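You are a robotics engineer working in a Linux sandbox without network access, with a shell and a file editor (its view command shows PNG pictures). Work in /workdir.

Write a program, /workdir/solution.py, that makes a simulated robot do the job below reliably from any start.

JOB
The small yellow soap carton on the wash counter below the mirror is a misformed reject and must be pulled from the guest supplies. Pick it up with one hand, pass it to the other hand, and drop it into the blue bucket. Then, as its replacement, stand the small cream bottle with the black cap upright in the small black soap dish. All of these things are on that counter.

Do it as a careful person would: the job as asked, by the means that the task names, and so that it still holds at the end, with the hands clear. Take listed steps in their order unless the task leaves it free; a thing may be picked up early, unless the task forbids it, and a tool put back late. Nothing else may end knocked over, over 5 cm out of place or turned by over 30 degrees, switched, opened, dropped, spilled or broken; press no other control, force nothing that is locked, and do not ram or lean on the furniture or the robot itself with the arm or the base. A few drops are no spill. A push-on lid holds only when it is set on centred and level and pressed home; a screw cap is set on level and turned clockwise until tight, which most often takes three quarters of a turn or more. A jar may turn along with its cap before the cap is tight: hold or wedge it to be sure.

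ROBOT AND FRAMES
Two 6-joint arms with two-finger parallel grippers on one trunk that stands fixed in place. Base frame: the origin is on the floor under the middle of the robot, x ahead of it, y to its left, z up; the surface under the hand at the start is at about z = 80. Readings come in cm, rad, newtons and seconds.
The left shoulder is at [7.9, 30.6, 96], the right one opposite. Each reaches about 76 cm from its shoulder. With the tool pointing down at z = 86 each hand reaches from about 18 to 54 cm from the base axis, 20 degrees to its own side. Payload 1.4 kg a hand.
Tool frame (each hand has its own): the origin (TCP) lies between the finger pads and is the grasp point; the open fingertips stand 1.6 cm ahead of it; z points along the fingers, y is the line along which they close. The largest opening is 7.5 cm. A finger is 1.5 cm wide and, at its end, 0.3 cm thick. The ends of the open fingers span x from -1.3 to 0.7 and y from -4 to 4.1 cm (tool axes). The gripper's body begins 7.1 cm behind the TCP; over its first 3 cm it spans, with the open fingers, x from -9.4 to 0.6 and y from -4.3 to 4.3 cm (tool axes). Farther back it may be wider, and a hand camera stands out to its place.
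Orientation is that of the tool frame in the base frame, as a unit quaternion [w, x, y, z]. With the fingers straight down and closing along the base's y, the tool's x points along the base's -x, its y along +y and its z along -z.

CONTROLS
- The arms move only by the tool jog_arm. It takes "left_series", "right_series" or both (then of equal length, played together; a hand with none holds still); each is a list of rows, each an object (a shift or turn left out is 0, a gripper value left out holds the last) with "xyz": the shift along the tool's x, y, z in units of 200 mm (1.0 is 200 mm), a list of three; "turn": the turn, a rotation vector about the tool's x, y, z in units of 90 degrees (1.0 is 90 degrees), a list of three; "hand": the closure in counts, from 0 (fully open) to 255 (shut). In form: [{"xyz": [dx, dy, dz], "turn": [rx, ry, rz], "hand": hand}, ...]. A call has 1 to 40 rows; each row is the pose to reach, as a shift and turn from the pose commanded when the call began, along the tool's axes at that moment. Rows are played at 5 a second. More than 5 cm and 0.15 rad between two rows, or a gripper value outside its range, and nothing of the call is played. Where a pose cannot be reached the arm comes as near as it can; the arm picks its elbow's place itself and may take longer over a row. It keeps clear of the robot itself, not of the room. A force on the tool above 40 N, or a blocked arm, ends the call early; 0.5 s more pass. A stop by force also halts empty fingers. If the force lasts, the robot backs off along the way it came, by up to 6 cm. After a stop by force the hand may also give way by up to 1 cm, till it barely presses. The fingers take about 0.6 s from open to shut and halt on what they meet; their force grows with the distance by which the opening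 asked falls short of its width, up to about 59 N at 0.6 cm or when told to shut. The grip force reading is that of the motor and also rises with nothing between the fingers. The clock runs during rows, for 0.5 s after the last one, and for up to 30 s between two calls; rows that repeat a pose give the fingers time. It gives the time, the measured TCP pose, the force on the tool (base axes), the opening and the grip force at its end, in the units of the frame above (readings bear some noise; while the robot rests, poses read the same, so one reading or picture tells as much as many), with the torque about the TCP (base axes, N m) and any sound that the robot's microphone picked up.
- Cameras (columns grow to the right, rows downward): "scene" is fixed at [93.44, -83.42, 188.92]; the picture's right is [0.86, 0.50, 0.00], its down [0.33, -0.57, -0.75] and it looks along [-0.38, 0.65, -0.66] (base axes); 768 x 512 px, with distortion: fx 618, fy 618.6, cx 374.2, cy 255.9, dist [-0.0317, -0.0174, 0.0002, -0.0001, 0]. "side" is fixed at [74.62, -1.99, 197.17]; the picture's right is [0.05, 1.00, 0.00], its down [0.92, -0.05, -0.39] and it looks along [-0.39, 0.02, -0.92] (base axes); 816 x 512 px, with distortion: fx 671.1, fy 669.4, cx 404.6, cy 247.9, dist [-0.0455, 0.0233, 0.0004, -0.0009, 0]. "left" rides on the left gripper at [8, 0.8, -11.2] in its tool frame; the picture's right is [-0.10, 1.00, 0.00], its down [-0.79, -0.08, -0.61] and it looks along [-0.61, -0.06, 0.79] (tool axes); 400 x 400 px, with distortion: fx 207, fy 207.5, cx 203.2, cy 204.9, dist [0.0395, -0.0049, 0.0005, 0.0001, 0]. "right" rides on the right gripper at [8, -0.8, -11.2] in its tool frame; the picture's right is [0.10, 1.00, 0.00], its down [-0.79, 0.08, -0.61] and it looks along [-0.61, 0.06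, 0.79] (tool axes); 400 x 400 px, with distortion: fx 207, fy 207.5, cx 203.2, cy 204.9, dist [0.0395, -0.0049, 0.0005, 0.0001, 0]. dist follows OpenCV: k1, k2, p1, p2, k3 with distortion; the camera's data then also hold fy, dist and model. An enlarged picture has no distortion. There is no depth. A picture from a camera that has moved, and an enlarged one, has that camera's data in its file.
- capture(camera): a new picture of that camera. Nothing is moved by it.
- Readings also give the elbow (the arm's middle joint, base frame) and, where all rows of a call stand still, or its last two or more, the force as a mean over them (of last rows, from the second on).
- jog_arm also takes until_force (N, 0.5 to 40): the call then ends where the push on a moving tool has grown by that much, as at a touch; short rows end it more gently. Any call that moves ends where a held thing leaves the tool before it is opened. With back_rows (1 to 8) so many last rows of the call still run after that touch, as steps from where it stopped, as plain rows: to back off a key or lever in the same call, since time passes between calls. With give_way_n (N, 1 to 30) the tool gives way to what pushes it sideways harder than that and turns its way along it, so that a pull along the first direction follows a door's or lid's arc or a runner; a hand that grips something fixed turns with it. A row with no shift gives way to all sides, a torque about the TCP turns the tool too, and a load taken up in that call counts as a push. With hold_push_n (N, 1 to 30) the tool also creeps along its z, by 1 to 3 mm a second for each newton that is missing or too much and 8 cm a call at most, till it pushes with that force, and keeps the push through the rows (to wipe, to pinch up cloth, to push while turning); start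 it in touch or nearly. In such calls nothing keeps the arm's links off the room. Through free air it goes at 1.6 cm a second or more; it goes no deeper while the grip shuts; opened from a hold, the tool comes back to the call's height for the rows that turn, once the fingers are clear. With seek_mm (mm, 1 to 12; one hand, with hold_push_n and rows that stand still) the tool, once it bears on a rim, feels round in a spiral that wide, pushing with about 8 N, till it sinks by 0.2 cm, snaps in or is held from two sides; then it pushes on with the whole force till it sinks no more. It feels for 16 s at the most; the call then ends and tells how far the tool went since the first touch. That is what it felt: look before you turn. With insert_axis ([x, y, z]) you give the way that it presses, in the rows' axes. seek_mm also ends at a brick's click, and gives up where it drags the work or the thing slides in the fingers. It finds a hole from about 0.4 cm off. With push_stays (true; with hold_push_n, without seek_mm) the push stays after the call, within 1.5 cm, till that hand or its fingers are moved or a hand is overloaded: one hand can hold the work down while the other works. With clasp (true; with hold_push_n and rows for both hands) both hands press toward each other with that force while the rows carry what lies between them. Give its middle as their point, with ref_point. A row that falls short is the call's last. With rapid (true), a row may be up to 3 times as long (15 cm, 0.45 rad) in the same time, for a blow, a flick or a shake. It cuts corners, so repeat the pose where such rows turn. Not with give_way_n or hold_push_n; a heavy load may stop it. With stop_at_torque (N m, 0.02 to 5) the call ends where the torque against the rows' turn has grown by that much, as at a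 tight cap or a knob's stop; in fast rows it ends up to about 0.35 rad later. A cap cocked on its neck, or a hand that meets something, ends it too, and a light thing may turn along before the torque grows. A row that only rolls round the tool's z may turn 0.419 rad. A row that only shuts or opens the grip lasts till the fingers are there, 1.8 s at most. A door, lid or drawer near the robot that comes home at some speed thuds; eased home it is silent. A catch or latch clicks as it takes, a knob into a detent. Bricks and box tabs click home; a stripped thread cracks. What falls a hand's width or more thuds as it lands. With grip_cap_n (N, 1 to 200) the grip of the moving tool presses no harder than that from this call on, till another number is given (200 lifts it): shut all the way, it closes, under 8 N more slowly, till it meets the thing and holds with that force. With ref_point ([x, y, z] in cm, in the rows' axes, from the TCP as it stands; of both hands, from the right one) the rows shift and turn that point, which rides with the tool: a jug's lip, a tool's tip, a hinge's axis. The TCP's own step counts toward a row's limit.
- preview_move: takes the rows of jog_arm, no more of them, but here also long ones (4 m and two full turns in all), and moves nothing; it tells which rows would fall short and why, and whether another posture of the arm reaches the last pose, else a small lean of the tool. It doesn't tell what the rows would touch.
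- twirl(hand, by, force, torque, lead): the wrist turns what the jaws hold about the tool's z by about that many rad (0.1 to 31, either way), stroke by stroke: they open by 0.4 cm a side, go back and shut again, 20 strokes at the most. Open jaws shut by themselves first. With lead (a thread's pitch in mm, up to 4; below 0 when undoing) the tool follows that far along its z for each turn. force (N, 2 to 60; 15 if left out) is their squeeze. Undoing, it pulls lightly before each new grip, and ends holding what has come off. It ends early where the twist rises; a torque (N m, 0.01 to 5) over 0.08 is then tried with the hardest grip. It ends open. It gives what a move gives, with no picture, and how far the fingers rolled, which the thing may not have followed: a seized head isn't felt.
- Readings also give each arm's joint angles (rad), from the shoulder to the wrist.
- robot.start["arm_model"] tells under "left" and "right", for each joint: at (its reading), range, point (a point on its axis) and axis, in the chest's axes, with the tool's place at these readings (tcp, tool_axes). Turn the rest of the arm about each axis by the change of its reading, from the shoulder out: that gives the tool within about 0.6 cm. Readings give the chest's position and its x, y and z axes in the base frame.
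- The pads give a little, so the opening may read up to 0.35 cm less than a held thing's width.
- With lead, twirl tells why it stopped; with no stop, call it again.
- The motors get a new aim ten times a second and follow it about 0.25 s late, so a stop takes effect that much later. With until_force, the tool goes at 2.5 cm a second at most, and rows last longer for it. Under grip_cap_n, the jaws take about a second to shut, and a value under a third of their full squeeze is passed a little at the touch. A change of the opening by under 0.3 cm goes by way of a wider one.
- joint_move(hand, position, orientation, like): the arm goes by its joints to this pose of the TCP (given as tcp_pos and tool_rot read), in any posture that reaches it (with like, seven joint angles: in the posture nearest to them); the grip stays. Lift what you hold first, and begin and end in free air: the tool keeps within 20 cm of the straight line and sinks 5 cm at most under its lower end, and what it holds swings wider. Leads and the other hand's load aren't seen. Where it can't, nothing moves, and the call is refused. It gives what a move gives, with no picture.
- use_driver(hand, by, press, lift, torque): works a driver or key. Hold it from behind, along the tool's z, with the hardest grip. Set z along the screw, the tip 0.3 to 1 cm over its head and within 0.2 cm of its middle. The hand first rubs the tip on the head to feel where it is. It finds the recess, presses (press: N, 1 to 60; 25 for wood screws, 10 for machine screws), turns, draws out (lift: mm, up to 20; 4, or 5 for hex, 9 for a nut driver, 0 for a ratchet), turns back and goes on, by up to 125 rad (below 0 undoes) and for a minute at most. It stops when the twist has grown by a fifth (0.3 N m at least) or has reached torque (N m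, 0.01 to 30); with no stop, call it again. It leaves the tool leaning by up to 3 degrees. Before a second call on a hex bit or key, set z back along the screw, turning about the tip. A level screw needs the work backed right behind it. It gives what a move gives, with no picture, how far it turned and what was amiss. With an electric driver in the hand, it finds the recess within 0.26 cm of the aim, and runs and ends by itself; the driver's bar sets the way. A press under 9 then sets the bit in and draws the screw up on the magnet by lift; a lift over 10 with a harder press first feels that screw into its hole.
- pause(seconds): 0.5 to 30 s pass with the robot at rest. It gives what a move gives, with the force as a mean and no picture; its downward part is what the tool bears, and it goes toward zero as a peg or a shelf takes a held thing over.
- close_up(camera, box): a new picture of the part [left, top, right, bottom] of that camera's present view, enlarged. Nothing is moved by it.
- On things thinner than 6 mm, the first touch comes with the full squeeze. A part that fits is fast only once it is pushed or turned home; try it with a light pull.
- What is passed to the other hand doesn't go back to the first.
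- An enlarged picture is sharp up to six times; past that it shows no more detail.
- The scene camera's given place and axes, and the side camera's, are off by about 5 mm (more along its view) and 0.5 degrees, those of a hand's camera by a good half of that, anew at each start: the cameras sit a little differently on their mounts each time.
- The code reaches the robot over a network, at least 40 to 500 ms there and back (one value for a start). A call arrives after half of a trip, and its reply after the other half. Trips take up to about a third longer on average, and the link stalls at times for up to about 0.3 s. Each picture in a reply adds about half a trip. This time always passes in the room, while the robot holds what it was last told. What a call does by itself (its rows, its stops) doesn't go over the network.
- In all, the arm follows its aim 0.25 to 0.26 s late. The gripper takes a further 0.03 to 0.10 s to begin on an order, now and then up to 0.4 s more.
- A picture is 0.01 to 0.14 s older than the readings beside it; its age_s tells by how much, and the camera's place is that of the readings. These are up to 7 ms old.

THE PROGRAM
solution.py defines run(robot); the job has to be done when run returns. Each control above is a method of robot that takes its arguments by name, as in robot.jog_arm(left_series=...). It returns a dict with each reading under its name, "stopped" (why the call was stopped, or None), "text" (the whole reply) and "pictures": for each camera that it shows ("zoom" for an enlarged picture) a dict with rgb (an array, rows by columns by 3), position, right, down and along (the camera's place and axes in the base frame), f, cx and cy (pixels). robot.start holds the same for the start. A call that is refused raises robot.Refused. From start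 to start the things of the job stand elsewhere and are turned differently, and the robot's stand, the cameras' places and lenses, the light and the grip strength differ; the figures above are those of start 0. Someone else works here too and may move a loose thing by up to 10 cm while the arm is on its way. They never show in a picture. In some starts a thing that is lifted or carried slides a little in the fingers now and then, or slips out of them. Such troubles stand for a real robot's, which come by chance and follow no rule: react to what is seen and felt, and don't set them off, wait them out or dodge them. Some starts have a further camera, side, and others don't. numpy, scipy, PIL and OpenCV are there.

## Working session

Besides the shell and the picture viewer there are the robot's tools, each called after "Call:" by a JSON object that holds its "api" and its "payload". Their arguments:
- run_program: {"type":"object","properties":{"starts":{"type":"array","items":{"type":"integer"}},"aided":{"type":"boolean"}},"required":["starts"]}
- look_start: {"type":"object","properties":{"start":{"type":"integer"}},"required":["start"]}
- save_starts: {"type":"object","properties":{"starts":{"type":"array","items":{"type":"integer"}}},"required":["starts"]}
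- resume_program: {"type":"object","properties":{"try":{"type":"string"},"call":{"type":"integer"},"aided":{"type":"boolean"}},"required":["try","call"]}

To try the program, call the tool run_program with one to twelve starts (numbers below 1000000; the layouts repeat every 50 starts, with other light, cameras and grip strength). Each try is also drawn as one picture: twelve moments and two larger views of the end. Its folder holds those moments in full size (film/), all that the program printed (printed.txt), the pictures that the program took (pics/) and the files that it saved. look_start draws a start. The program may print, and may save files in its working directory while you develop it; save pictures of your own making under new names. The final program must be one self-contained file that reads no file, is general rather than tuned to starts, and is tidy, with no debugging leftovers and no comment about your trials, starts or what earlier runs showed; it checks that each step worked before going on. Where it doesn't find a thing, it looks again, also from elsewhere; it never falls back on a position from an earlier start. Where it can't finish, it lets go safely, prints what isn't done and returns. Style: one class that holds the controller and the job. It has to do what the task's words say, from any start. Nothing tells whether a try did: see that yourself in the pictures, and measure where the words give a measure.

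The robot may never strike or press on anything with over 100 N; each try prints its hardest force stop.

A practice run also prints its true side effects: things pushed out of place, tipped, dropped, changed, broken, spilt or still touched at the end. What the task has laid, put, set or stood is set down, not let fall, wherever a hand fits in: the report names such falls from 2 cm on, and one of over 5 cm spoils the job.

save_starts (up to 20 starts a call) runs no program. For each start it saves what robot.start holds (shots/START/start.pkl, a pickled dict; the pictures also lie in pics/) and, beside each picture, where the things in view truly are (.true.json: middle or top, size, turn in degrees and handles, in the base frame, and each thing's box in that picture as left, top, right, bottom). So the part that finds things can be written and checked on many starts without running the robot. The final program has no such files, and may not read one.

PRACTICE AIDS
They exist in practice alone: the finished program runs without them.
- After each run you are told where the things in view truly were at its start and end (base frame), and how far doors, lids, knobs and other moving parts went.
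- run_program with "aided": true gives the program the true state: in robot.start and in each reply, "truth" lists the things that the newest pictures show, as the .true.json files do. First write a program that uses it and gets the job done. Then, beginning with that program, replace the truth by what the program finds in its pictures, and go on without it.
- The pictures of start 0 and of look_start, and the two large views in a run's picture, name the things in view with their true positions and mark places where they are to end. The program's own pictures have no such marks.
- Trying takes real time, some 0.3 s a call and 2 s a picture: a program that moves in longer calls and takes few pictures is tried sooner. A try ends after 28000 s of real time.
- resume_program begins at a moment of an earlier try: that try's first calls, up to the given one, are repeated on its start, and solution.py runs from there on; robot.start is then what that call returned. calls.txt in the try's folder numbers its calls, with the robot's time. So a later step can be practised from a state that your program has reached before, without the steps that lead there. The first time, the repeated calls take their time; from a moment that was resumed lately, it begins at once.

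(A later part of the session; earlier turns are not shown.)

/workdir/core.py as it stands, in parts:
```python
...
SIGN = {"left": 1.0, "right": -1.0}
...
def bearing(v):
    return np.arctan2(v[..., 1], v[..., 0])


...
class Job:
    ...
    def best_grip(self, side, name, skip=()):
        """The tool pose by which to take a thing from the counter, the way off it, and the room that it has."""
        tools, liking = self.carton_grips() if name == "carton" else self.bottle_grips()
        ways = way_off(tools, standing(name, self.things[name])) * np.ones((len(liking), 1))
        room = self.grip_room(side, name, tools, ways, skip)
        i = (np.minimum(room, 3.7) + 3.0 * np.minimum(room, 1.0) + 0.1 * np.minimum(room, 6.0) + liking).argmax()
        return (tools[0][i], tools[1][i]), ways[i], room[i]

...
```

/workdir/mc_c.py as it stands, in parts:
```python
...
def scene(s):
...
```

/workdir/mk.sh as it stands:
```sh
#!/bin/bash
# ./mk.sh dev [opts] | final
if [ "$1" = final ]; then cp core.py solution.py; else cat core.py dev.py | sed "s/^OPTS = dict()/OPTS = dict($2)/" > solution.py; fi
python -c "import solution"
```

Call:
{"api": "run_program", "payload": {"starts": [20,21,22,23,24,25,26,27,28,29]}}

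```text
start 20: the program ran to its end; ended at 33 s after 45 calls; force stops 0; side effects: none; picture: runs/024_start20/film.png
truly, at the start (base frame, cm): soap box middle [67.9, -5.3, 80.8], turned 153.0 degrees; bucket middle [57.0, 16.2, 93.2], turned 175.0 degrees; shower gel bottle middle [71.8, -12.7, 84.5], turned -155.0 degrees; soap dish top [52.2, -32.9, 80.5], turned 31.0 degrees; soap dish middle [52.2, -32.9, 80.8], turned 31.0 degrees; towel ring middle [41.0, -45.0, 67.0], turned to 0.0 degrees (shut 0.0, open 100.0); bucket handle middle [58.1, 29.4, 103.8], turned to 93.0 degrees (shut 93.0, open -93.0); bottle cap middle [71.8, -12.7, 88.6], turned -155.0 degrees
truly, at the end (base frame, cm): soap box middle [67.9, -5.3, 80.8], turned 153.0 degrees; bucket middle [57.0, 16.2, 93.2], turned 175.0 degrees; shower gel bottle middle [71.8, -12.7, 84.5], turned -155.0 degrees; soap dish top [52.2, -32.9, 80.5], turned 31.0 degrees; soap dish middle [52.2, -32.9, 80.8], turned 31.0 degrees; bucket handle middle [58.1, 29.4, 103.8], turned to 93.0 degrees (shut 93.0, open -93.0); towel ring middle [41.0, -45.0, 67.0], turned to 0.0 degrees (shut 0.0, open 100.0)
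truly, parts that move: towel ring turns from 0 (shut) to 100 (open) degrees: 0 at the start, 0 to 0 on the way, 0 at the end; bucket handle turns from 93 (shut) to -93 (open) degrees: 93 at the start, 93 to 93 on the way, 93 at the end
Setback: the right hand cannot get at the carton
Setback: the right hand cannot get at the carton
Setback: the right hand cannot get at the carton
Setback: the right hand cannot get at the carton
Setback: the right hand cannot get at the carton
Setback: the right hand cannot get at the carton
Setback: the right hand cannot get at the carton
Setback: the right hand cannot get at the carton
Setback: the right hand cannot get at the carton
Setback: the right hand cannot get at the carton
Setback: the right hand cannot get at the carton
Setback: the right hand cannot get at the carton
Not done: pass the carton to the other hand
Not done: drop the carton into the bucket
Not done: stand the bottle in the soap dish

start 21: the program ran to its end; ended at 219 s after 103 calls; force stops 0; side effects: none; picture: runs/024_start21/film.png
truly, at the start (base frame, cm): soap box middle [44.9, -20.6, 80.8], turned 30.0 degrees; bucket middle [48.9, 17.8, 93.2], turned -15.0 degrees; shower gel bottle middle [62.9, -3.5, 84.5], turned 141.0 degrees; soap dish top [49.6, -31.9, 80.5], turned 167.0 degrees; soap dish middle [49.6, -31.9, 80.8], turned 167.0 degrees; towel ring middle [31.0, -45.0, 67.0], turned to 0.0 degrees (shut 0.0, open 100.0); squeegee middle [70.3, 51.8, 81.2], turned 90.0 degrees; bottle cap middle [62.9, -3.5, 88.6], turned 141.0 degrees; top drawer middle [58.2, 45.2, 58.0], slid to 0.0 (shut 0.0, open 38.0); bucket handle middle [45.5, 5.0, 103.8], turned to 93.0 degrees (shut 93.0, open -93.0); cleaning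 cloth middle [78.6, -39.5, 81.8], its own corners [[77.1, -31.4, 80.7], [78.5, -43.7, 81.4], [78.6, -38.8, 83.1], [78.0, -34.6, 80.9]], 35% lying open; round tray middle [79.2, -39.5, 81.5], turned -90.0 degrees; sponge middle [79.0, 44.0, 81.6]
truly, at the end (base frame, cm): soap box middle [44.9, 21.3, 82.5], turned 147.0 degrees; bucket middle [48.9, 17.8, 93.2], turned -15.0 degrees; shower gel bottle middle [50.0, -31.8, 85.0], turned 142.0 degrees; soap dish top [49.6, -31.9, 80.5], turned 167.0 degrees; bottle cap middle [50.0, -31.8, 89.1], turned 142.0 degrees; soap dish middle [49.6, -31.9, 80.8], turned 167.0 degrees; bucket handle middle [45.5, 5.0, 103.8], turned to 93.0 degrees (shut 93.0, open -93.0); towel ring middle [31.0, -45.0, 67.0], turned to 0.0 degrees (shut 0.0, open 100.0)
truly, parts that move: towel ring turns from 0 (shut) to 100 (open) degrees: 0 at the start, 0 to 0 on the way, 0 at the end; top drawer slides from 0 (shut) to 380 (open) mm: 0 at the start, 0 to 0 on the way, 0 at the end; bucket handle turns from 93 (shut) to -93 (open) degrees: 93 at the start, 93 to 93 on the way, 93 at the end; right cupboard door turns from 0 (shut) to 100 (open) degrees: 0 at the start, 0 to 0 on the way, 0 at the end; basin stopper slides from 0 (shut) to 13 (open) mm: 13 at the start, 13 to 13 on the way, 13 at the end
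Setback: the right hand does not see the carton where it was

start 22: the program ran to its end; ended at 196 s after 88 calls; force stops 0; side effects: none; picture: runs/024_start22/film.png
truly, at the start (base frame, cm): soap box middle [45.2, -4.6, 80.8], turned -119.0 degrees; bucket middle [55.4, 23.5, 93.2], turned -177.0 degrees; shower gel bottle middle [58.7, -7.5, 84.5], turned -31.0 degrees; soap dish top [48.9, -27.6, 80.5], turned 47.0 degrees; soap dish middle [48.9, -27.6, 80.8], turned 47.0 degrees; bucket handle middle [54.7, 36.8, 103.8], turned to 93.0 degrees (shut 93.0, open -93.0); towel ring middle [36.0, -45.0, 67.0], turned to 0.0 degrees (shut 0.0, open 100.0); bottle cap middle [58.7, -7.5, 88.6], turned -31.0 degrees; squeegee middle [75.3, 51.8, 81.2], turned 90.0 degrees; top drawer middle [63.2, 45.2, 58.0], slid to 0.0 (shut 0.0, open 38.0)
truly, at the end (base frame, cm): soap box middle [60.3, 26.2, 82.5], turned 179.0 degrees; bucket middle [55.4, 23.5, 93.2], turned -177.0 degrees; shower gel bottle middle [49.2, -27.5, 85.0], turned -31.0 degrees; soap dish top [48.9, -27.6, 80.5], turned 47.0 degrees; bottle cap middle [49.2, -27.5, 89.1], turned -31.0 degrees; soap dish middle [48.9, -27.6, 80.8], turned 47.0 degrees; bucket handle middle [54.7, 36.8, 103.8], turned to 93.0 degrees (shut 93.0, open -93.0); towel ring middle [36.0, -45.0, 67.0], turned to 0.0 degrees (shut 0.0, open 100.0)
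truly, parts that move: bucket handle turns from 93 (shut) to -93 (open) degrees: 93 at the start, 93 to 93 on the way, 93 at the end; towel ring turns from 0 (shut) to 100 (open) degrees: 0 at the start, 0 to 0 on the way, 0 at the end; top drawer slides from 0 (shut) to 380 (open) mm: 0 at the start, 0 to 0 on the way, 0 at the end; right cupboard door turns from 0 (shut) to 100 (open) degrees: 0 at the start, 0 to 0 on the way, 0 at the end

start 23: the program ran to its end; ended at 212 s after 100 calls; force stops 0; side effects: none; picture: runs/024_start23/film.png
truly, at the start (base frame, cm): soap box middle [52.9, -16.5, 80.8], turned 3.0 degrees; bucket middle [63.1, 15.9, 93.2], turned -9.0 degrees; shower gel bottle middle [70.0, -6.3, 84.5], turned 80.0 degrees; soap dish top [67.0, -17.9, 80.5], turned -77.0 degrees; towel ring middle [41.0, -50.0, 67.0], turned to 0.0 degrees (shut 0.0, open 100.0); soap dish middle [67.0, -17.9, 80.8], turned -77.0 degrees; bucket handle middle [61.1, 2.8, 103.8], turned to 93.0 degrees (shut 93.0, open -93.0); bottle cap middle [70.0, -6.3, 88.6], turned 80.0 degrees; squeegee middle [80.3, 46.8, 81.2], turned 90.0 degrees; top drawer middle [68.2, 40.2, 58.0], slid to 0.0 (shut 0.0, open 38.0)
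truly, at the end (base frame, cm): soap box middle [69.2, 13.5, 82.5], turned -31.0 degrees; bucket middle [63.1, 15.9, 93.2], turned -9.0 degrees; shower gel bottle middle [67.4, -17.8, 85.0], turned 80.0 degrees; soap dish top [67.0, -17.9, 80.5], turned -77.0 degrees; bottle cap middle [67.4, -17.8, 89.1], turned 80.0 degrees; towel ring middle [41.0, -50.0, 67.0], turned to 0.0 degrees (shut 0.0, open 100.0)
truly, parts that move: towel ring turns from 0 (shut) to 100 (open) degrees: 0 at the start, 0 to 0 on the way, 0 at the end; bucket handle turns from 93 (shut) to -93 (open) degrees: 93 at the start, 93 to 93 on the way, 93 at the end; top drawer slides from 0 (shut) to 380 (open) mm: 0 at the start, 0 to 0 on the way, 0 at the end; right cupboard door turns from 0 (shut) to 100 (open) degrees: 0 at the start, 0 to 0 on the way, 0 at the end; basin stopper slides from 0 (shut) to 13 (open) mm: 13 at the start, 13 to 13 on the way, 13 at the end

start 24: the program ran to its end; ended at 211 s after 103 calls; force stops 0; side effects: none; picture: runs/024_start24/film.png
truly, at the start (base frame, cm): soap box middle [47.1, -14.1, 80.8], turned 128.0 degrees; bucket middle [55.9, 17.5, 93.2], turned -22.0 degrees; shower gel bottle middle [67.1, -5.2, 84.5], turned 155.0 degrees; soap dish top [60.6, -27.7, 80.5], turned 172.0 degrees; soap dish middle [60.6, -27.7, 80.8], turned 172.0 degrees; towel ring middle [36.0, -45.0, 67.0], turned to 0.0 degrees (shut 0.0, open 100.0); bucket handle middle [51.0, 5.2, 103.8], turned to 93.0 degrees (shut 93.0, open -93.0); bottle cap middle [67.1, -5.2, 88.6], turned 155.0 degrees
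truly, at the end (base frame, cm): soap box middle [49.4, 15.7, 82.5], turned 8.0 degrees; bucket middle [55.9, 17.5, 93.2], turned -22.0 degrees; shower gel bottle middle [60.2, -28.3, 85.0], turned 156.0 degrees; soap dish top [60.6, -27.7, 80.5], turned 172.0 degrees; bottle cap middle [60.2, -28.3, 89.1], turned 156.0 degrees; soap dish middle [60.6, -27.7, 80.8], turned 172.0 degrees; towel ring middle [36.0, -45.0, 67.0], turned to 0.0 degrees (shut 0.0, open 100.0); bucket handle middle [50.9, 5.2, 103.8], turned to 93.0 degrees (shut 93.0, open -93.0)
truly, parts that move: towel ring turns from 0 (shut) to 100 (open) degrees: 0 at the start, 0 to 0 on the way, 0 at the end; bucket handle turns from 93 (shut) to -93 (open) degrees: 93 at the start, 93 to 93 on the way, 93 at the end; right cupboard door turns from 0 (shut) to 100 (open) degrees: 0 at the start, 0 to 0 on the way, 0 at the end; basin stopper slides from 0 (shut) to 13 (open) mm: 13 at the start, 13 to 13 on the way, 13 at the end

start 25: the program ran to its end; ended at 688 s after 379 calls; force stops 0; side effects: none; picture: runs/024_start25/film.png
truly, at the start (base frame, cm): soap box middle [59.5, -3.8, 80.8], turned -88.0 degrees; bucket middle [52.6, 21.3, 93.2], turned 174.0 degrees; shower gel bottle middle [48.5, -2.4, 84.5], turned 32.0 degrees; soap dish top [50.2, -20.0, 80.5], turned -159.0 degrees; soap dish middle [50.2, -20.0, 80.8], turned -159.0 degrees; bucket handle middle [54.0, 34.5, 103.8], turned to 93.0 degrees (shut 93.0, open -93.0); towel ring middle [36.0, -40.0, 67.0], turned to 0.0 degrees (shut 0.0, open 100.0); bottle cap middle [48.5, -2.4, 88.6], turned 32.0 degrees; squeegee middle [75.3, 56.8, 81.2], turned 90.0 degrees; top drawer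 middle [63.2, 50.2, 58.0], slid to 0.0 (shut 0.0, open 38.0); cleaning cloth middle [83.6, -34.5, 81.8], its own corners [[82.1, -26.4, 80.7], [83.5, -38.7, 81.4], [83.6, -33.8, 83.1], [83.0, -29.6, 80.9]], 35% lying open
truly, at the end (base frame, cm): soap box middle [59.5, -3.8, 80.8], turned -88.0 degrees; bucket middle [52.6, 21.3, 93.2], turned 174.0 degrees; shower gel bottle middle [47.4, -5.1, 84.5], turned -157.0 degrees; soap dish top [50.2, -20.0, 80.5], turned -159.0 degrees; bucket handle middle [54.0, 34.5, 103.8], turned to 93.0 degrees (shut 93.0, open -93.0); soap dish middle [50.2, -20.0, 80.8], turned -159.0 degrees; bottle cap middle [47.4, -5.1, 88.6], turned -157.0 degrees; towel ring middle [36.0, -40.0, 67.0], turned to 0.0 degrees (shut 0.0, open 100.0)
truly, parts that move: bucket handle turns from 93 (shut) to -93 (open) degrees: 93 at the start, 93 to 93 on the way, 93 at the end; towel ring turns from 0 (shut) to 100 (open) degrees: 0 at the start, 0 to 0 on the way, 0 at the end; top drawer slides from 0 (shut) to 380 (open) mm: 0 at the start, 0 to 0 on the way, 0 at the end
Not done: pass the carton to the other hand
Not done: drop the carton into the bucket
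Not done: stand the bottle in the soap dish

start 26: the program ran to its end; ended at 197 s after 100 calls; force stops 0; side effects: none; picture: runs/024_start26/film.png
truly, at the start (base frame, cm): soap box middle [47.3, -13.2, 80.8], turned 1.0 degrees; bucket middle [51.9, 19.8, 93.2], turned 177.0 degrees; shower gel bottle middle [53.0, -6.5, 84.5], turned 119.0 degrees; soap dish top [58.2, -31.3, 80.5], turned -3.0 degrees; soap dish middle [58.2, -31.3, 80.8], turned -3.0 degrees; bucket handle middle [52.7, 33.0, 103.8], turned to 93.0 degrees (shut 93.0, open -93.0); towel ring middle [36.0, -45.0, 67.0], turned to 0.0 degrees (shut 0.0, open 100.0); bottle cap middle [53.0, -6.5, 88.6], turned 119.0 degrees; squeegee middle [75.3, 51.8, 81.2], turned 90.0 degrees; top drawer middle [63.2, 45.2, 58.0], slid to 0.0 (shut 0.0, open 38.0)
truly, at the end (base frame, cm): soap box middle [47.3, 24.6, 82.5], turned 120.0 degrees; bucket middle [51.9, 19.8, 93.2], turned 177.0 degrees; shower gel bottle middle [58.5, -31.6, 85.0], turned 119.0 degrees; soap dish top [58.2, -31.3, 80.5], turned -3.0 degrees; bucket handle middle [52.7, 33.1, 103.8], turned to 93.0 degrees (shut 93.0, open -93.0); bottle cap middle [58.5, -31.6, 89.1], turned 119.0 degrees; soap dish middle [58.2, -31.3, 80.8], turned -3.0 degrees; towel ring middle [36.0, -45.0, 67.0], turned to 0.0 degrees (shut 0.0, open 100.0)
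truly, parts that move: bucket handle turns from 93 (shut) to -93 (open) degrees: 93 at the start, 93 to 93 on the way, 93 at the end; towel ring turns from 0 (shut) to 100 (open) degrees: 0 at the start, 0 to 0 on the way, 0 at the end; top drawer slides from 0 (shut) to 380 (open) mm: 0 at the start, 0 to 0 on the way, 0 at the end; right cupboard door turns from 0 (shut) to 100 (open) degrees: 0 at the start, 0 to 0 on the way, 0 at the end

start 27: the program ran to its end; ended at 289 s after 115 calls; force stops 0; side effects: none; picture: runs/024_start27/film.png
truly, at the start (base frame, cm): soap box middle [66.0, -6.7, 80.8], turned -179.0 degrees; bucket middle [61.3, 16.0, 93.2], turned -177.0 degrees; shower gel bottle middle [59.3, -2.4, 84.5], turned -141.0 degrees; soap dish top [51.6, -23.7, 80.5], turned 96.0 degrees; soap dish middle [51.6, -23.7, 80.8], turned 96.0 degrees; towel ring middle [41.0, -45.0, 67.0], turned to 0.0 degrees (shut 0.0, open 100.0); bucket handle middle [60.6, 29.3, 103.8], turned to 93.0 degrees (shut 93.0, open -93.0); bottle cap middle [59.3, -2.4, 88.6], turned -141.0 degrees
truly, at the end (base frame, cm): soap box middle [54.3, 15.9, 82.5], turned -9.0 degrees; bucket middle [61.3, 16.0, 93.2], turned -177.0 degrees; shower gel bottle middle [51.9, -23.8, 85.0], turned 158.0 degrees; soap dish top [51.6, -23.7, 80.5], turned 96.0 degrees; bottle cap middle [51.9, -23.8, 89.1], turned 158.0 degrees; soap dish middle [51.6, -23.7, 80.8], turned 96.0 degrees; bucket handle middle [60.6, 29.3, 103.8], turned to 93.0 degrees (shut 93.0, open -93.0); towel ring middle [41.0, -45.0, 67.0], turned to 0.0 degrees (shut 0.0, open 100.0)
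truly, parts that move: towel ring turns from 0 (shut) to 100 (open) degrees: 0 at the start, 0 to 0 on the way, 0 at the end; bucket handle turns from 93 (shut) to -93 (open) degrees: 93 at the start, 93 to 93 on the way, 93 at the end; basin stopper slides from 0 (shut) to 13 (open) mm: 13 at the start, 13 to 13 on the way, 13 at the end

start 28: the program ran to its end; ended at 166 s after 77 calls; force stops 0; side effects: none; picture: runs/024_start28/film.png
truly, at the start (base frame, cm): soap box middle [69.0, -13.3, 80.8], turned -158.0 degrees; bucket middle [56.5, 13.2, 93.2], turned -177.0 degrees; shower gel bottle middle [67.8, -6.0, 84.5], turned 91.0 degrees; soap dish top [55.6, -30.6, 80.5], turned -153.0 degrees; soap dish middle [55.6, -30.6, 80.8], turned -153.0 degrees; towel ring middle [41.0, -50.0, 67.0], turned to 0.0 degrees (shut 0.0, open 100.0); bucket handle middle [55.9, 26.5, 103.8], turned to 93.0 degrees (shut 93.0, open -93.0); bottle cap middle [67.8, -6.0, 88.6], turned 91.0 degrees
truly, at the end (base frame, cm): soap box middle [69.0, -13.3, 80.8], turned -158.0 degrees; bucket middle [56.5, 13.2, 93.2], turned -177.0 degrees; shower gel bottle middle [67.8, -6.0, 84.5], turned 91.0 degrees; soap dish top [55.6, -30.6, 80.5], turned -153.0 degrees; soap dish middle [55.6, -30.6, 80.8], turned -153.0 degrees; bucket handle middle [55.9, 26.5, 103.8], turned to 93.0 degrees (shut 93.0, open -93.0); towel ring middle [41.0, -50.0, 67.0], turned to 0.0 degrees (shut 0.0, open 100.0)
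truly, parts that move: towel ring turns from 0 (shut) to 100 (open) degrees: 0 at the start, 0 to 0 on the way, 0 at the end; bucket handle turns from 93 (shut) to -93 (open) degrees: 93 at the start, 93 to 93 on the way, 93 at the end
Setback: the right hand does not see the bottle where it was
Setback: the right hand does not see the bottle where it was
Setback: the right hand does not see the bottle where it was
Setback: the right hand does not see the bottle where it was
Setback: the right hand does not see the bottle where it was
Setback: the right hand does not see the bottle where it was
Setback: the right hand does not see the bottle where it was
Setback: the right hand does not see the bottle where it was
Setback: the right hand does not see the bottle where it was
Setback: the right hand does not see the bottle where it was
Setback: the right hand does not see the bottle where it was
Setback: the right hand does not see the bottle where it was
Not done: pass the carton to the other hand
Not done: drop the carton into the bucket
Not done: stand the bottle in the soap dish

start 29: the program ran to its end; ended at 182 s after 88 calls; force stops 0; side effects: none; picture: runs/024_start29/film.png
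truly, at the start (base frame, cm): soap box middle [46.4, -2.6, 80.8], turned -33.0 degrees; bucket middle [54.6, 21.5, 93.2], turned 82.0 degrees; shower gel bottle middle [59.5, 0.6, 84.5], turned 67.0 degrees; soap dish top [62.6, -12.9, 80.5], turned 152.0 degrees; towel ring middle [36.0, -45.0, 67.0], turned to 0.0 degrees (shut 0.0, open 100.0); soap dish middle [62.6, -12.9, 80.8], turned 152.0 degrees; bottle cap middle [59.5, 0.6, 88.6], turned 67.0 degrees; squeegee middle [75.3, 51.8, 81.2], turned 90.0 degrees; bucket handle middle [67.7, 19.6, 103.8], turned to 93.0 degrees (shut 93.0, open -93.0); top drawer middle [63.2, 45.2, 58.0], slid to 0.0 (shut 0.0, open 38.0)
truly, at the end (base frame, cm): soap box middle [59.6, 16.5, 81.2], turned 40.0 degrees; bucket middle [54.6, 21.5, 93.2], turned 82.0 degrees; shower gel bottle middle [62.5, -13.3, 85.0], turned 68.0 degrees; soap dish top [62.6, -12.9, 80.5], turned 152.0 degrees; bottle cap middle [62.5, -13.3, 89.1], turned 68.0 degrees; towel ring middle [36.0, -45.0, 67.0], turned to 0.0 degrees (shut 0.0, open 100.0); soap dish middle [62.6, -12.9, 80.8], turned 152.0 degrees
truly, parts that move: towel ring turns from 0 (shut) to 100 (open) degrees: 0 at the start, 0 to 0 on the way, 0 at the end; bucket handle turns from 93 (shut) to -93 (open) degrees: 93 at the start, 93 to 93 on the way, 93 at the end; top drawer slides from 0 (shut) to 380 (open) mm: 0 at the start, 0 to 0 on the way, 0 at the end; right cupboard door turns from 0 (shut) to 100 (open) degrees: 0 at the start, 0 to 0 on the way, 0 at the end; basin stopper slides from 0 (shut) to 13 (open) mm: 13 at the start, 13 to 13 on the way, 13 at the end
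```

View /workdir/runs/024_start20/film.png

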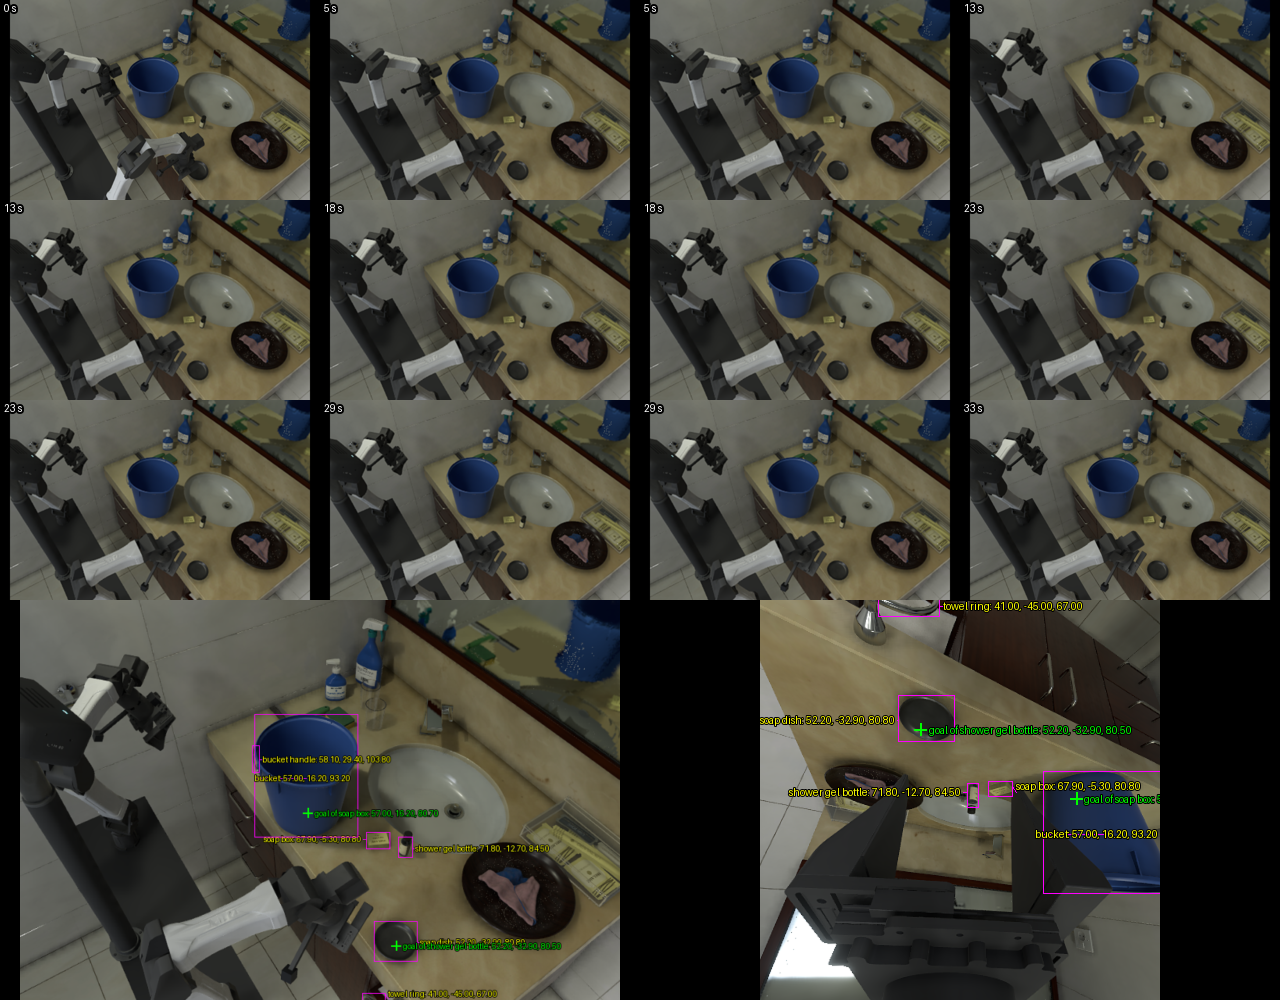

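```bash
cd /workdir; cat mc_c.py lay.py; cat summ.py
```

```text
from off import *
def scene(s):
    st=start(s);j=Job(Fake(st));T=pickle.load(open(f'shots/{s}/start.pkl','rb'))
    import json,glob
    tr=json.load(open(glob.glob(f'shots/{s}/pics/*scene.true.json')[0]));tr=tr if isinstance(tr,list) else tr['things']
    for n in NAMES: j.things[n]=true_pose(tr,n)
    for n in ('bucket','dish','bottle'): j.things[n]=j.things[n][0],np.eye(3)
    for side in SIGN: j.pose[side]=np.array(PARK[side][0]),tool_frame(*PARK[side][1:])
    edge=[t for t in tr if t['name']=='towel ring'];j.edge=edge[0]['centre'][0]+4 if edge else 40
    return j
def moved(j,name,rng,lo=5,hi=10):
    rad=dict(carton=3.6,bottle=1.6,dish=5.4,bucket=11.5)
    while 1:
        a=rng.uniform(0,6.283);p=j.things[name][0]+rng.uniform(lo,hi)*np.array([np.cos(a),np.sin(a),0])
        if j.edge+rad[name]+1<p[0]<j.edge+27-rad[name]+1.5 and all(np.linalg.norm((p-q[0])[:2])>rad[name]+rad[n]+1.5 for n,q in j.things.items() if n!=name):
            return p,turn('z',rng.normal()*.1*(name=='carton'))@j.things[name][1]
if __name__=='__main__':
    rng=np.random.default_rng(0);name=sys.argv[1];res=[]
    for s in range(20):
        j=scene(s)
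        if name=='bottle': del j.things['carton']
        home=j.things[name]
        for k in range(25):
            j.things[name]=home;j.things[name]=moved(j,name,rng)
            t,w,m=getattr(j,name+'_grip')('right');i=m.argmax();tool=t[0][i],t[1][i]
            r=float(j.grip_room('right',name,tool,w[i]))
            keep=dict(j.things);j.things={n:p for n,p in keep.items() if n!='bottle' or name=='bottle'}
            t2,w2,m2=getattr(j,name+'_grip')('right');i=m2.argmax();r2=float(j.grip_room('right',name,(t2[0][i],t2[1][i]),w2[i]));j.things=keep
            res.append((r,r2))
            if r2<.5: print(s,j.things[name][0][:2],'yaw %.0f'%np.degrees(np.arctan2(*j.things[name][1][[1,0],0])),'room %.1f'%r2,'bucket',np.linalg.norm((j.things[name][0]-j.things['bucket'][0])[:2]).round(0),end=' | ')
    res=np.array(res);print();print('share <0.5',(res<.5).mean(0),'<1.5',(res<1.5).mean(0))
import json,glob,pickle,numpy as np
def layout(s):
    T={}
    for f in glob.glob(f'shots/{s}/pics/*.true.json'):
        for t in json.load(open(f))['things']:
            if 'centre' in t: T[t['name']]=t
    g=lambda n:np.array(T[n]['centre'][:2]+[np.radians(T[n]['yaw'])])
    return dict(carton=g('soap box'),bucket=g('bucket'),bottle=g('shower gel bottle'),dish=g('soap dish'))
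def start(s): return pickle.load(open(f'shots/{s}/start.pkl','rb'))
import pickle, json, sys, glob, os
import numpy as np
for s in sorted(int(x) for x in os.listdir('shots')):
    st=pickle.load(open(f'shots/{s}/start.pkl','rb'))
    T={}
    for f in glob.glob(f'shots/{s}/pics/*.true.json'):
        for t in json.load(open(f))['things']:
            if 'centre' in t: T[t['name']]=t
    print(s, list(st['pictures']), 'L',st['left_tcp_pos'],'R',st['right_tcp_pos'], 'cam', st['pictures']['scene']['position'])
    for n in ['soap box','bucket','shower gel bottle','bottle cap','soap dish','bucket handle']:
        t=T.get(n)
        if t: print('    ',n,t['centre'],t.get('size'),t.get('yaw'),t.get('now',''),t.get('foot_top_z',''))
    print('    others',[(n,t['centre']) for n,t in T.items() if n not in ['soap box','bucket','shower gel bottle','bottle cap','soap dish','bucket handle','top drawer','towel ring']])
```

Call:
{"api": "save_starts", "payload": {"starts": [20,21,22,23,24,25,26,27,28,29]}}

```text
shots/20: start.pkl, pics/000_scene.true.json, pics/000_right.true.json, pics/000_left.true.json, pics/000_side.true.json
shots/21: start.pkl, pics/000_scene.true.json, pics/000_right.true.json, pics/000_left.true.json, pics/000_side.true.json
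shots/22: start.pkl, pics/000_scene.true.json, pics/000_right.true.json, pics/000_left.true.json, pics/000_side.true.json
shots/23: start.pkl, pics/000_scene.true.json, pics/000_right.true.json, pics/000_left.true.json, pics/000_side.true.json
shots/24: start.pkl, pics/000_scene.true.json, pics/000_right.true.json, pics/000_left.true.json, pics/000_side.true.json
shots/25: start.pkl, pics/000_scene.true.json, pics/000_right.true.json, pics/000_left.true.json, pics/000_side.true.json
shots/26: start.pkl, pics/000_scene.true.json, pics/000_right.true.json, pics/000_left.true.json, pics/000_side.true.json
shots/27: start.pkl, pics/000_scene.true.json, pics/000_right.true.json, pics/000_left.true.json, pics/000_side.true.json
shots/28: start.pkl, pics/000_scene.true.json, pics/000_right.true.json, pics/000_left.true.json, pics/000_side.true.json
shots/29: start.pkl, pics/000_scene.true.json, pics/000_right.true.json, pics/000_left.true.json, pics/000_side.true.json
```

View /workdir/runs/024_start25/film.png

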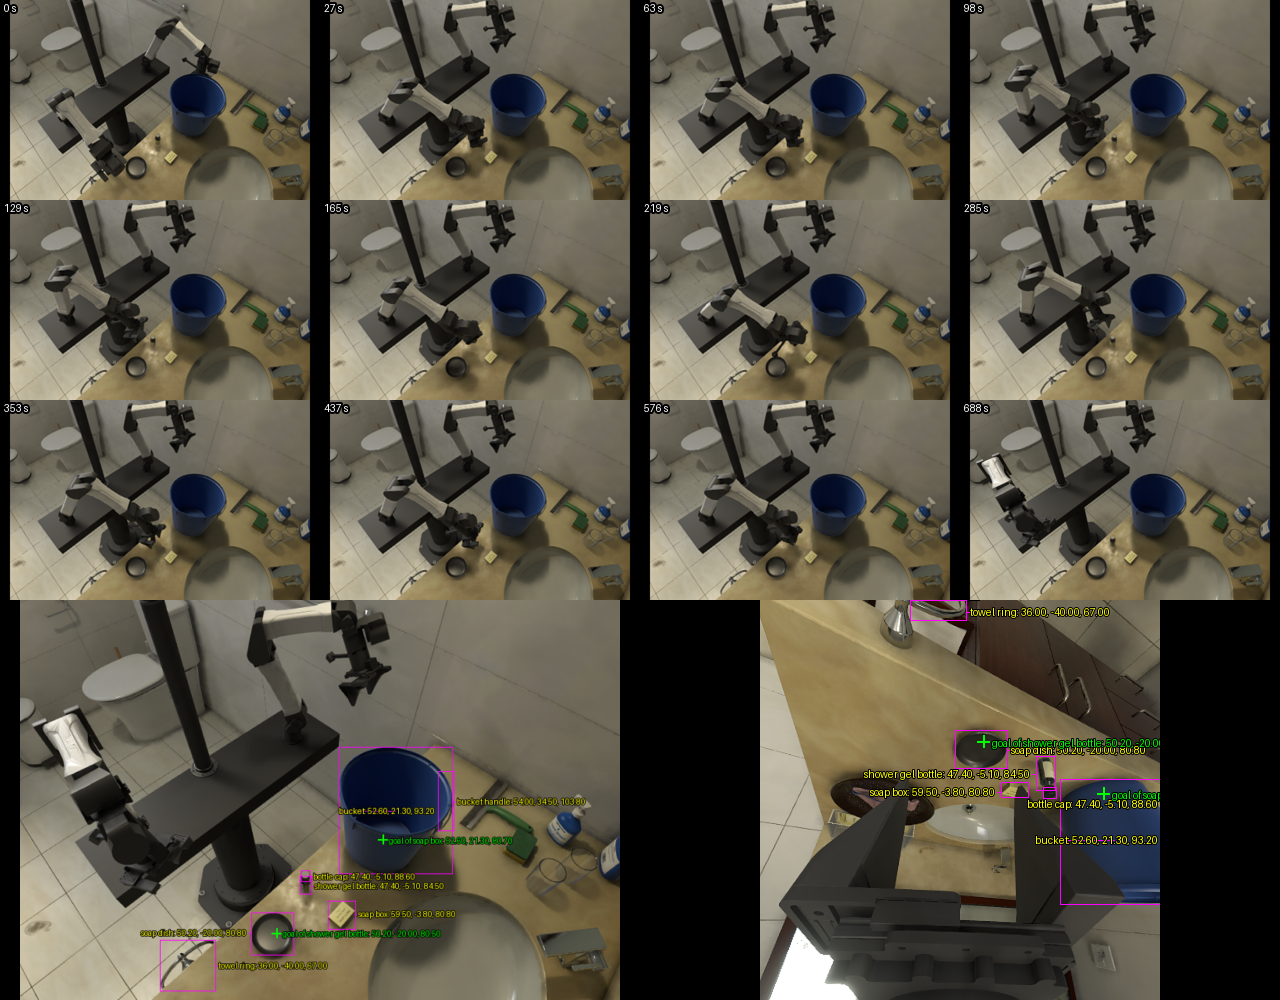

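View /workdir/runs/024_start28/film.png

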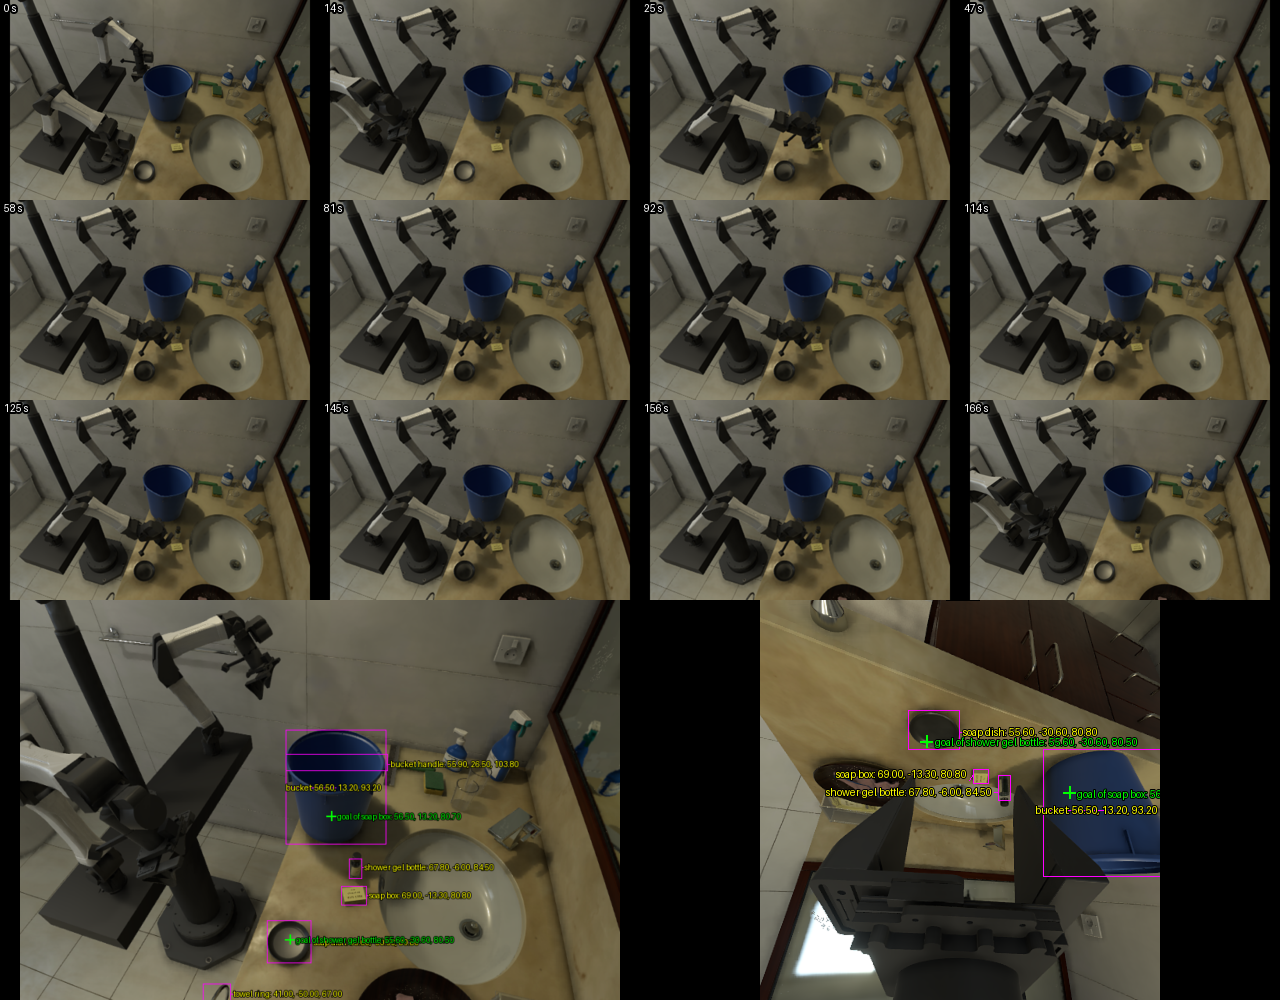

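```bash
cd /workdir && export OMP_NUM_THREADS=1 OPENBLAS_NUM_THREADS=1 MALLOC_TRIM_THRESHOLD_=1000000000 MALLOC_MMAP_THRESHOLD_=1000000000; cat > t_room.py <<'E'
from mc_c import *
for s in range(30):
    j=scene(s);T=j.things
    f=lambda n:'(%4.1f,%5.1f)'%tuple(T[n][0][:2])
    r=lambda side,n,*k:j.best_grip(side,n,(*SIGN,*k))[2]
    print(s,'edge',j.edge,'carton',f('carton'),'%4.0f'%np.degrees(bearing(T['carton'][1][:,0])),'bottle',f('bottle'),'dish',f('dish'),'bucket',f('bucket'),'| R %.1f nobottle %.1f nothing %.1f L %.1f | bottle R %.1f'%(r('right','carton'),r('right','carton','bottle'),r('right','carton','bottle','dish','bucket'),r('left','carton'),r('right','bottle')))
E
python t_room.py
```

```text
0 edge 35.0 carton (46.9, -5.3)  -72 bottle (53.0,-12.6) dish (47.6,-28.8) bucket (49.9, 17.9) | R 2.1 nobottle 4.1 nothing 4.1 L 2.6 | bottle R 3.8
1 edge 40.0 carton (54.5, -4.5)  -57 bottle (65.1, -9.9) dish (47.2,-33.3) bucket (52.3, 17.4) | R 2.5 nobottle 2.5 nothing 4.1 L -1.1 | bottle R 4.3
2 edge 40.0 carton (49.0,  2.3) -174 bottle (58.5, -0.4) dish (61.4,-30.5) bucket (56.9, 21.8) | R 2.1 nobottle 3.2 nothing 4.1 L 2.1 | bottle R 3.1
3 edge 40.0 carton (54.3, -8.9)   91 bottle (64.1, -0.6) dish (57.2,-34.2) bucket (60.6, 20.2) | R 3.6 nobottle 3.6 nothing 4.1 L 2.6 | bottle R 2.2
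4 edge 40.0 carton (43.8,-12.1) -143 bottle (60.9,-10.3) dish (56.8,-33.6) bucket (58.0, 16.3) | R 4.1 nobottle 4.1 nothing 4.1 L 4.1 | bottle R 6.1
5 edge 40.0 carton (54.4, -4.4)   51 bottle (50.0,  2.4) dish (58.8,-19.3) bucket (54.5, 24.1) | R 1.9 nobottle 4.1 nothing 4.1 L 0.5 | bottle R 2.4
6 edge 40.0 carton (50.9, -1.5)   40 bottle (61.1,  2.5) dish (56.9,-35.0) bucket (51.1, 22.1) | R 3.6 nobottle 3.6 nothing 4.1 L 3.6 | bottle R 3.6
7 edge 35.0 carton (43.1,  1.7) -106 bottle (61.3, -8.6) dish (48.0,-26.2) bucket (53.6, 21.7) | R 4.1 nobottle 4.1 nothing 4.1 L 2.5 | bottle R 6.2
8 edge 40.0 carton (52.2, -7.7) -153 bottle (64.8, -4.3) dish (46.3,-23.0) bucket (60.6, 20.2) | R 4.1 nobottle 4.1 nothing 4.1 L 4.1 | bottle R 3.8
9 edge 45.0 carton (50.1,-19.2)   92 bottle (71.7, -5.7) dish (57.4,-31.8) bucket (64.0, 20.1) | R 4.1 nobottle 4.1 nothing 4.1 L 1.9 | bottle R 2.3
10 edge 45.0 carton (49.7,-23.2)  -88 bottle (68.9, -7.6) dish (64.0,-35.3) bucket (60.0, 12.9) | R 4.1 nobottle 4.1 nothing 4.1 L -0.1 | bottle R 3.0
11 edge 40.0 carton (50.3,-12.9)  159 bottle (63.8, -7.7) dish (62.4,-18.2) bucket (55.4, 13.2) | R 3.7 nobottle 3.7 nothing 4.1 L 4.1 | bottle R 2.5
12 edge 35.0 carton (38.7,-24.7)  132 bottle (56.2,-11.9) dish (45.4,-38.4) bucket (48.4, 11.6) | R 4.1 nobottle 4.1 nothing 4.1 L 4.1 | bottle R 6.2
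13 edge 35.0 carton (43.2, -6.0) -168 bottle (51.2,-10.5) dish (45.4,-29.4) bucket (51.0, 17.2) | R 4.1 nobottle 4.1 nothing 4.1 L 4.1 | bottle R 3.5
14 edge 40.0 carton (44.9,-14.8)  -96 bottle (58.8,-13.2) dish (54.2,-29.1) bucket (55.6, 16.5) | R 4.1 nobottle 4.1 nothing 4.1 L 4.1 | bottle R 4.6
15 edge 40.0 carton (46.2,-21.8)    4 bottle (66.4, -5.9) dish (64.3,-19.8) bucket (58.4, 12.8) | R 4.1 nobottle 4.1 nothing 4.1 L 1.9 | bottle R 1.3
16 edge 35.0 carton (49.9,  1.5)    0 bottle (62.2, -4.5) dish (45.1,-20.9) bucket (51.4, 26.2) | R 3.6 nobottle 3.6 nothing 4.1 L 4.1 | bottle R 5.1
17 edge 40.0 carton (58.3,  3.5)   60 bottle (62.6,-10.0) dish (50.9,-21.4) bucket (57.3, 24.5) | R 3.7 nobottle 3.7 nothing 4.1 L 0.1 | bottle R 5.6
18 edge 45.0 carton (52.7, -0.4)  115 bottle (60.5, -2.5) dish (58.8,-21.7) bucket (58.1, 19.4) | R 1.8 nobottle 1.8 nothing 4.1 L 1.8 | bottle R 2.5
19 edge 40.0 carton (63.1, -8.2)  125 bottle (63.7,  6.7) dish (45.6,-21.0) bucket (59.8, 28.6) | R 2.0 nobottle 2.0 nothing 4.1 L 0.9 | bottle R 3.6
20 edge 45.0 carton (67.9, -5.3)  153 bottle (71.8,-12.7) dish (52.2,-32.9) bucket (57.0, 16.2) | R -1.1 nobottle -0.1 nothing -0.1 L -3.4 | bottle R 2.4
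21 edge 35.0 carton (44.9,-20.6)   30 bottle (62.9, -3.5) dish (49.6,-31.9) bucket (48.9, 17.8) | R 4.1 nobottle 4.1 nothing 4.1 L 4.1 | bottle R 5.7
22 edge 40.0 carton (45.2, -4.6) -119 bottle (58.7, -7.5) dish (48.9,-27.6) bucket (55.4, 23.5) | R 4.1 nobottle 4.1 nothing 4.1 L 4.1 | bottle R 5.8
23 edge 45.0 carton (52.9,-16.5)    3 bottle (70.0, -6.3) dish (67.0,-17.9) bucket (63.1, 15.9) | R 4.1 nobottle 4.1 nothing 4.1 L -0.1 | bottle R 3.0
24 edge 40.0 carton (47.1,-14.1)  128 bottle (67.1, -5.2) dish (60.6,-27.7) bucket (55.9, 17.5) | R 4.1 nobottle 4.1 nothing 4.1 L 4.1 | bottle R 3.7
25 edge 40.0 carton (59.5, -3.8)  -88 bottle (48.5, -2.4) dish (50.2,-20.0) bucket (52.6, 21.3) | R 0.3 nobottle 4.1 nothing 4.1 L 0.2 | bottle R 5.3
26 edge 40.0 carton (47.3,-13.2)    1 bottle (53.0, -6.5) dish (58.2,-31.3) bucket (51.9, 19.8) | R 3.4 nobottle 4.1 nothing 4.1 L 3.4 | bottle R 3.6
27 edge 45.0 carton (66.0, -6.7) -179 bottle (59.3, -2.4) dish (51.6,-23.7) bucket (61.3, 16.0) | R -1.7 nobottle 2.6 nothing 4.1 L -2.6 | bottle R 2.1
28 edge 45.0 carton (69.0,-13.3) -158 bottle (67.8, -6.0) dish (55.6,-30.6) bucket (56.5, 13.2) | R 1.2 nobottle 4.1 nothing 4.1 L -17.0 | bottle R 2.3
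29 edge 40.0 carton (46.4, -2.6)  -33 bottle (59.5,  0.6) dish (62.6,-12.9) bucket (54.6, 21.5) | R 4.1 nobottle 4.1 nothing 4.1 L 4.1 | bottle R 3.7
```

```bash
cd /workdir && ls runs/024_start28/pics | grep png | tr '\n' ' '; head -40 runs/024_start28/calls.txt | cut -c1-150; ./mk.sh dev
```

```text
000_left.png 000_right.png 000_scene.png 000_side.png 001_zoom.png 002_zoom.png 005_zoom.png 006_zoom.png 007_zoom.png 008_zoom.png 009_zoom.png 012_zoom.png 013_zoom.png 014_zoom.png 018_zoom.png 019_zoom.png 020_zoom.png 023_zoom.png 024_zoom.png 025_zoom.png 026_zoom.png 027_zoom.png 028_zoom.png 030_zoom.png 031_zoom.png 032_zoom.png 033_zoom.png 034_zoom.png 036_zoom.png 037_zoom.png 038_zoom.png 039_zoom.png 040_zoom.png 042_zoom.png 043_zoom.png 044_zoom.png 045_zoom.png 046_zoom.png 048_zoom.png 049_zoom.png 050_zoom.png 051_zoom.png 052_zoom.png 054_zoom.png 055_zoom.png 056_zoom.png 057_zoom.png 058_zoom.png 060_zoom.png 061_zoom.png 062_zoom.png 063_zoom.png 064_zoom.png 066_zoom.png 067_zoom.png 068_zoom.png 069_zoom.png 070_zoom.png 072_zoom.png 073_zoom.png 074_zoom.png 075_zoom.png 076_zoom.png 078_zoom.png 079_zoom.png 080_zoom.png 081_zoom.png 082_zoom.png 084_zoom.png 085_zoom.png 086_zoom.png 087_zoom.png 088_zoom.png 090_zoom.png 091_zoom.png 1 0.2 s close_up
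2 0.5 s close_up
3 5.0 s jog_arm
4 5.4 s close_up
5 5.9 s close_up
6 6.3 s close_up
7 6.7 s close_up
8 7.0 s close_up
9 13.7 s jog_arm
10 14.1 s close_up
11 14.6 s close_up
12 14.9 s close_up
13 24.8 s jog_arm
14 26.7 s jog_arm
15 26.9 s close_up
16 27.3 s close_up
17 28.7 s close_up
18 36.4 s jog_arm
19 36.7 s close_up
20 37.0 s close_up
21 38.1 s close_up
22 39.9 s close_up
23 40.2 s close_up
24 46.9 s close_up
25 47.5 s close_up
26 48.3 s close_up
27 50.1 s close_up
28 50.5 s close_up
29 58.2 s close_up
30 58.6 s close_up
31 59.7 s close_up
32 61.5 s close_up
33 61.8 s close_up
34 69.5 s close_up
35 70.0 s close_up
36 71.0 s close_up
37 72.9 s close_up
38 73.3 s close_up
39 80.7 s close_up
40 81.1 s close_up
```

Call:
{"api": "run_program", "payload": {"starts": [28], "aided": true}}

```text
start 28: the program ran to its end; ended at 258 s after 121 calls; force stops 0; side effects: none; picture: runs/026_start28/film.png
truly, at the start (base frame, cm): soap box middle [69.0, -13.3, 80.8], turned -158.0 degrees; bucket middle [56.5, 13.2, 93.2], turned -177.0 degrees; shower gel bottle middle [67.8, -6.0, 84.5], turned 91.0 degrees; soap dish top [55.6, -30.6, 80.5], turned -153.0 degrees; soap dish middle [55.6, -30.6, 80.8], turned -153.0 degrees; towel ring middle [41.0, -50.0, 67.0], turned to 0.0 degrees (shut 0.0, open 100.0); bucket handle middle [55.9, 26.5, 103.8], turned to 93.0 degrees (shut 93.0, open -93.0); bottle cap middle [67.8, -6.0, 88.6], turned 91.0 degrees
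truly, at the end (base frame, cm): soap box middle [51.3, 17.0, 81.2], turned -6.0 degrees; bucket middle [56.4, 13.2, 93.2], turned -177.0 degrees; shower gel bottle middle [55.9, -30.9, 85.0], turned 91.0 degrees; soap dish top [55.6, -30.6, 80.5], turned -153.0 degrees; bottle cap middle [55.9, -30.9, 89.1], turned 91.0 degrees; soap dish middle [55.6, -30.6, 80.8], turned -153.0 degrees; bucket handle middle [55.9, 26.5, 103.8], turned to 93.0 degrees (shut 93.0, open -93.0); towel ring middle [41.0, -50.0, 67.0], turned to 0.0 degrees (shut 0.0, open 100.0)
truly, parts that move: towel ring turns from 0 (shut) to 100 (open) degrees: 0 at the start, 0 to 0 on the way, 0 at the end; bucket handle turns from 93 (shut) to -93 (open) degrees: 93 at the start, 93 to 93 on the way, 93 at the end; basin stopper slides from 0 (shut) to 13 (open) mm: 13 at the start, 13 to 13 on the way, 13 at the end
Setback: the right hand does not see the bottle where it was
Setback: the right hand does not see the bottle where it was
END 257.9 passed True discarded True placed True pics 64 F 14
```

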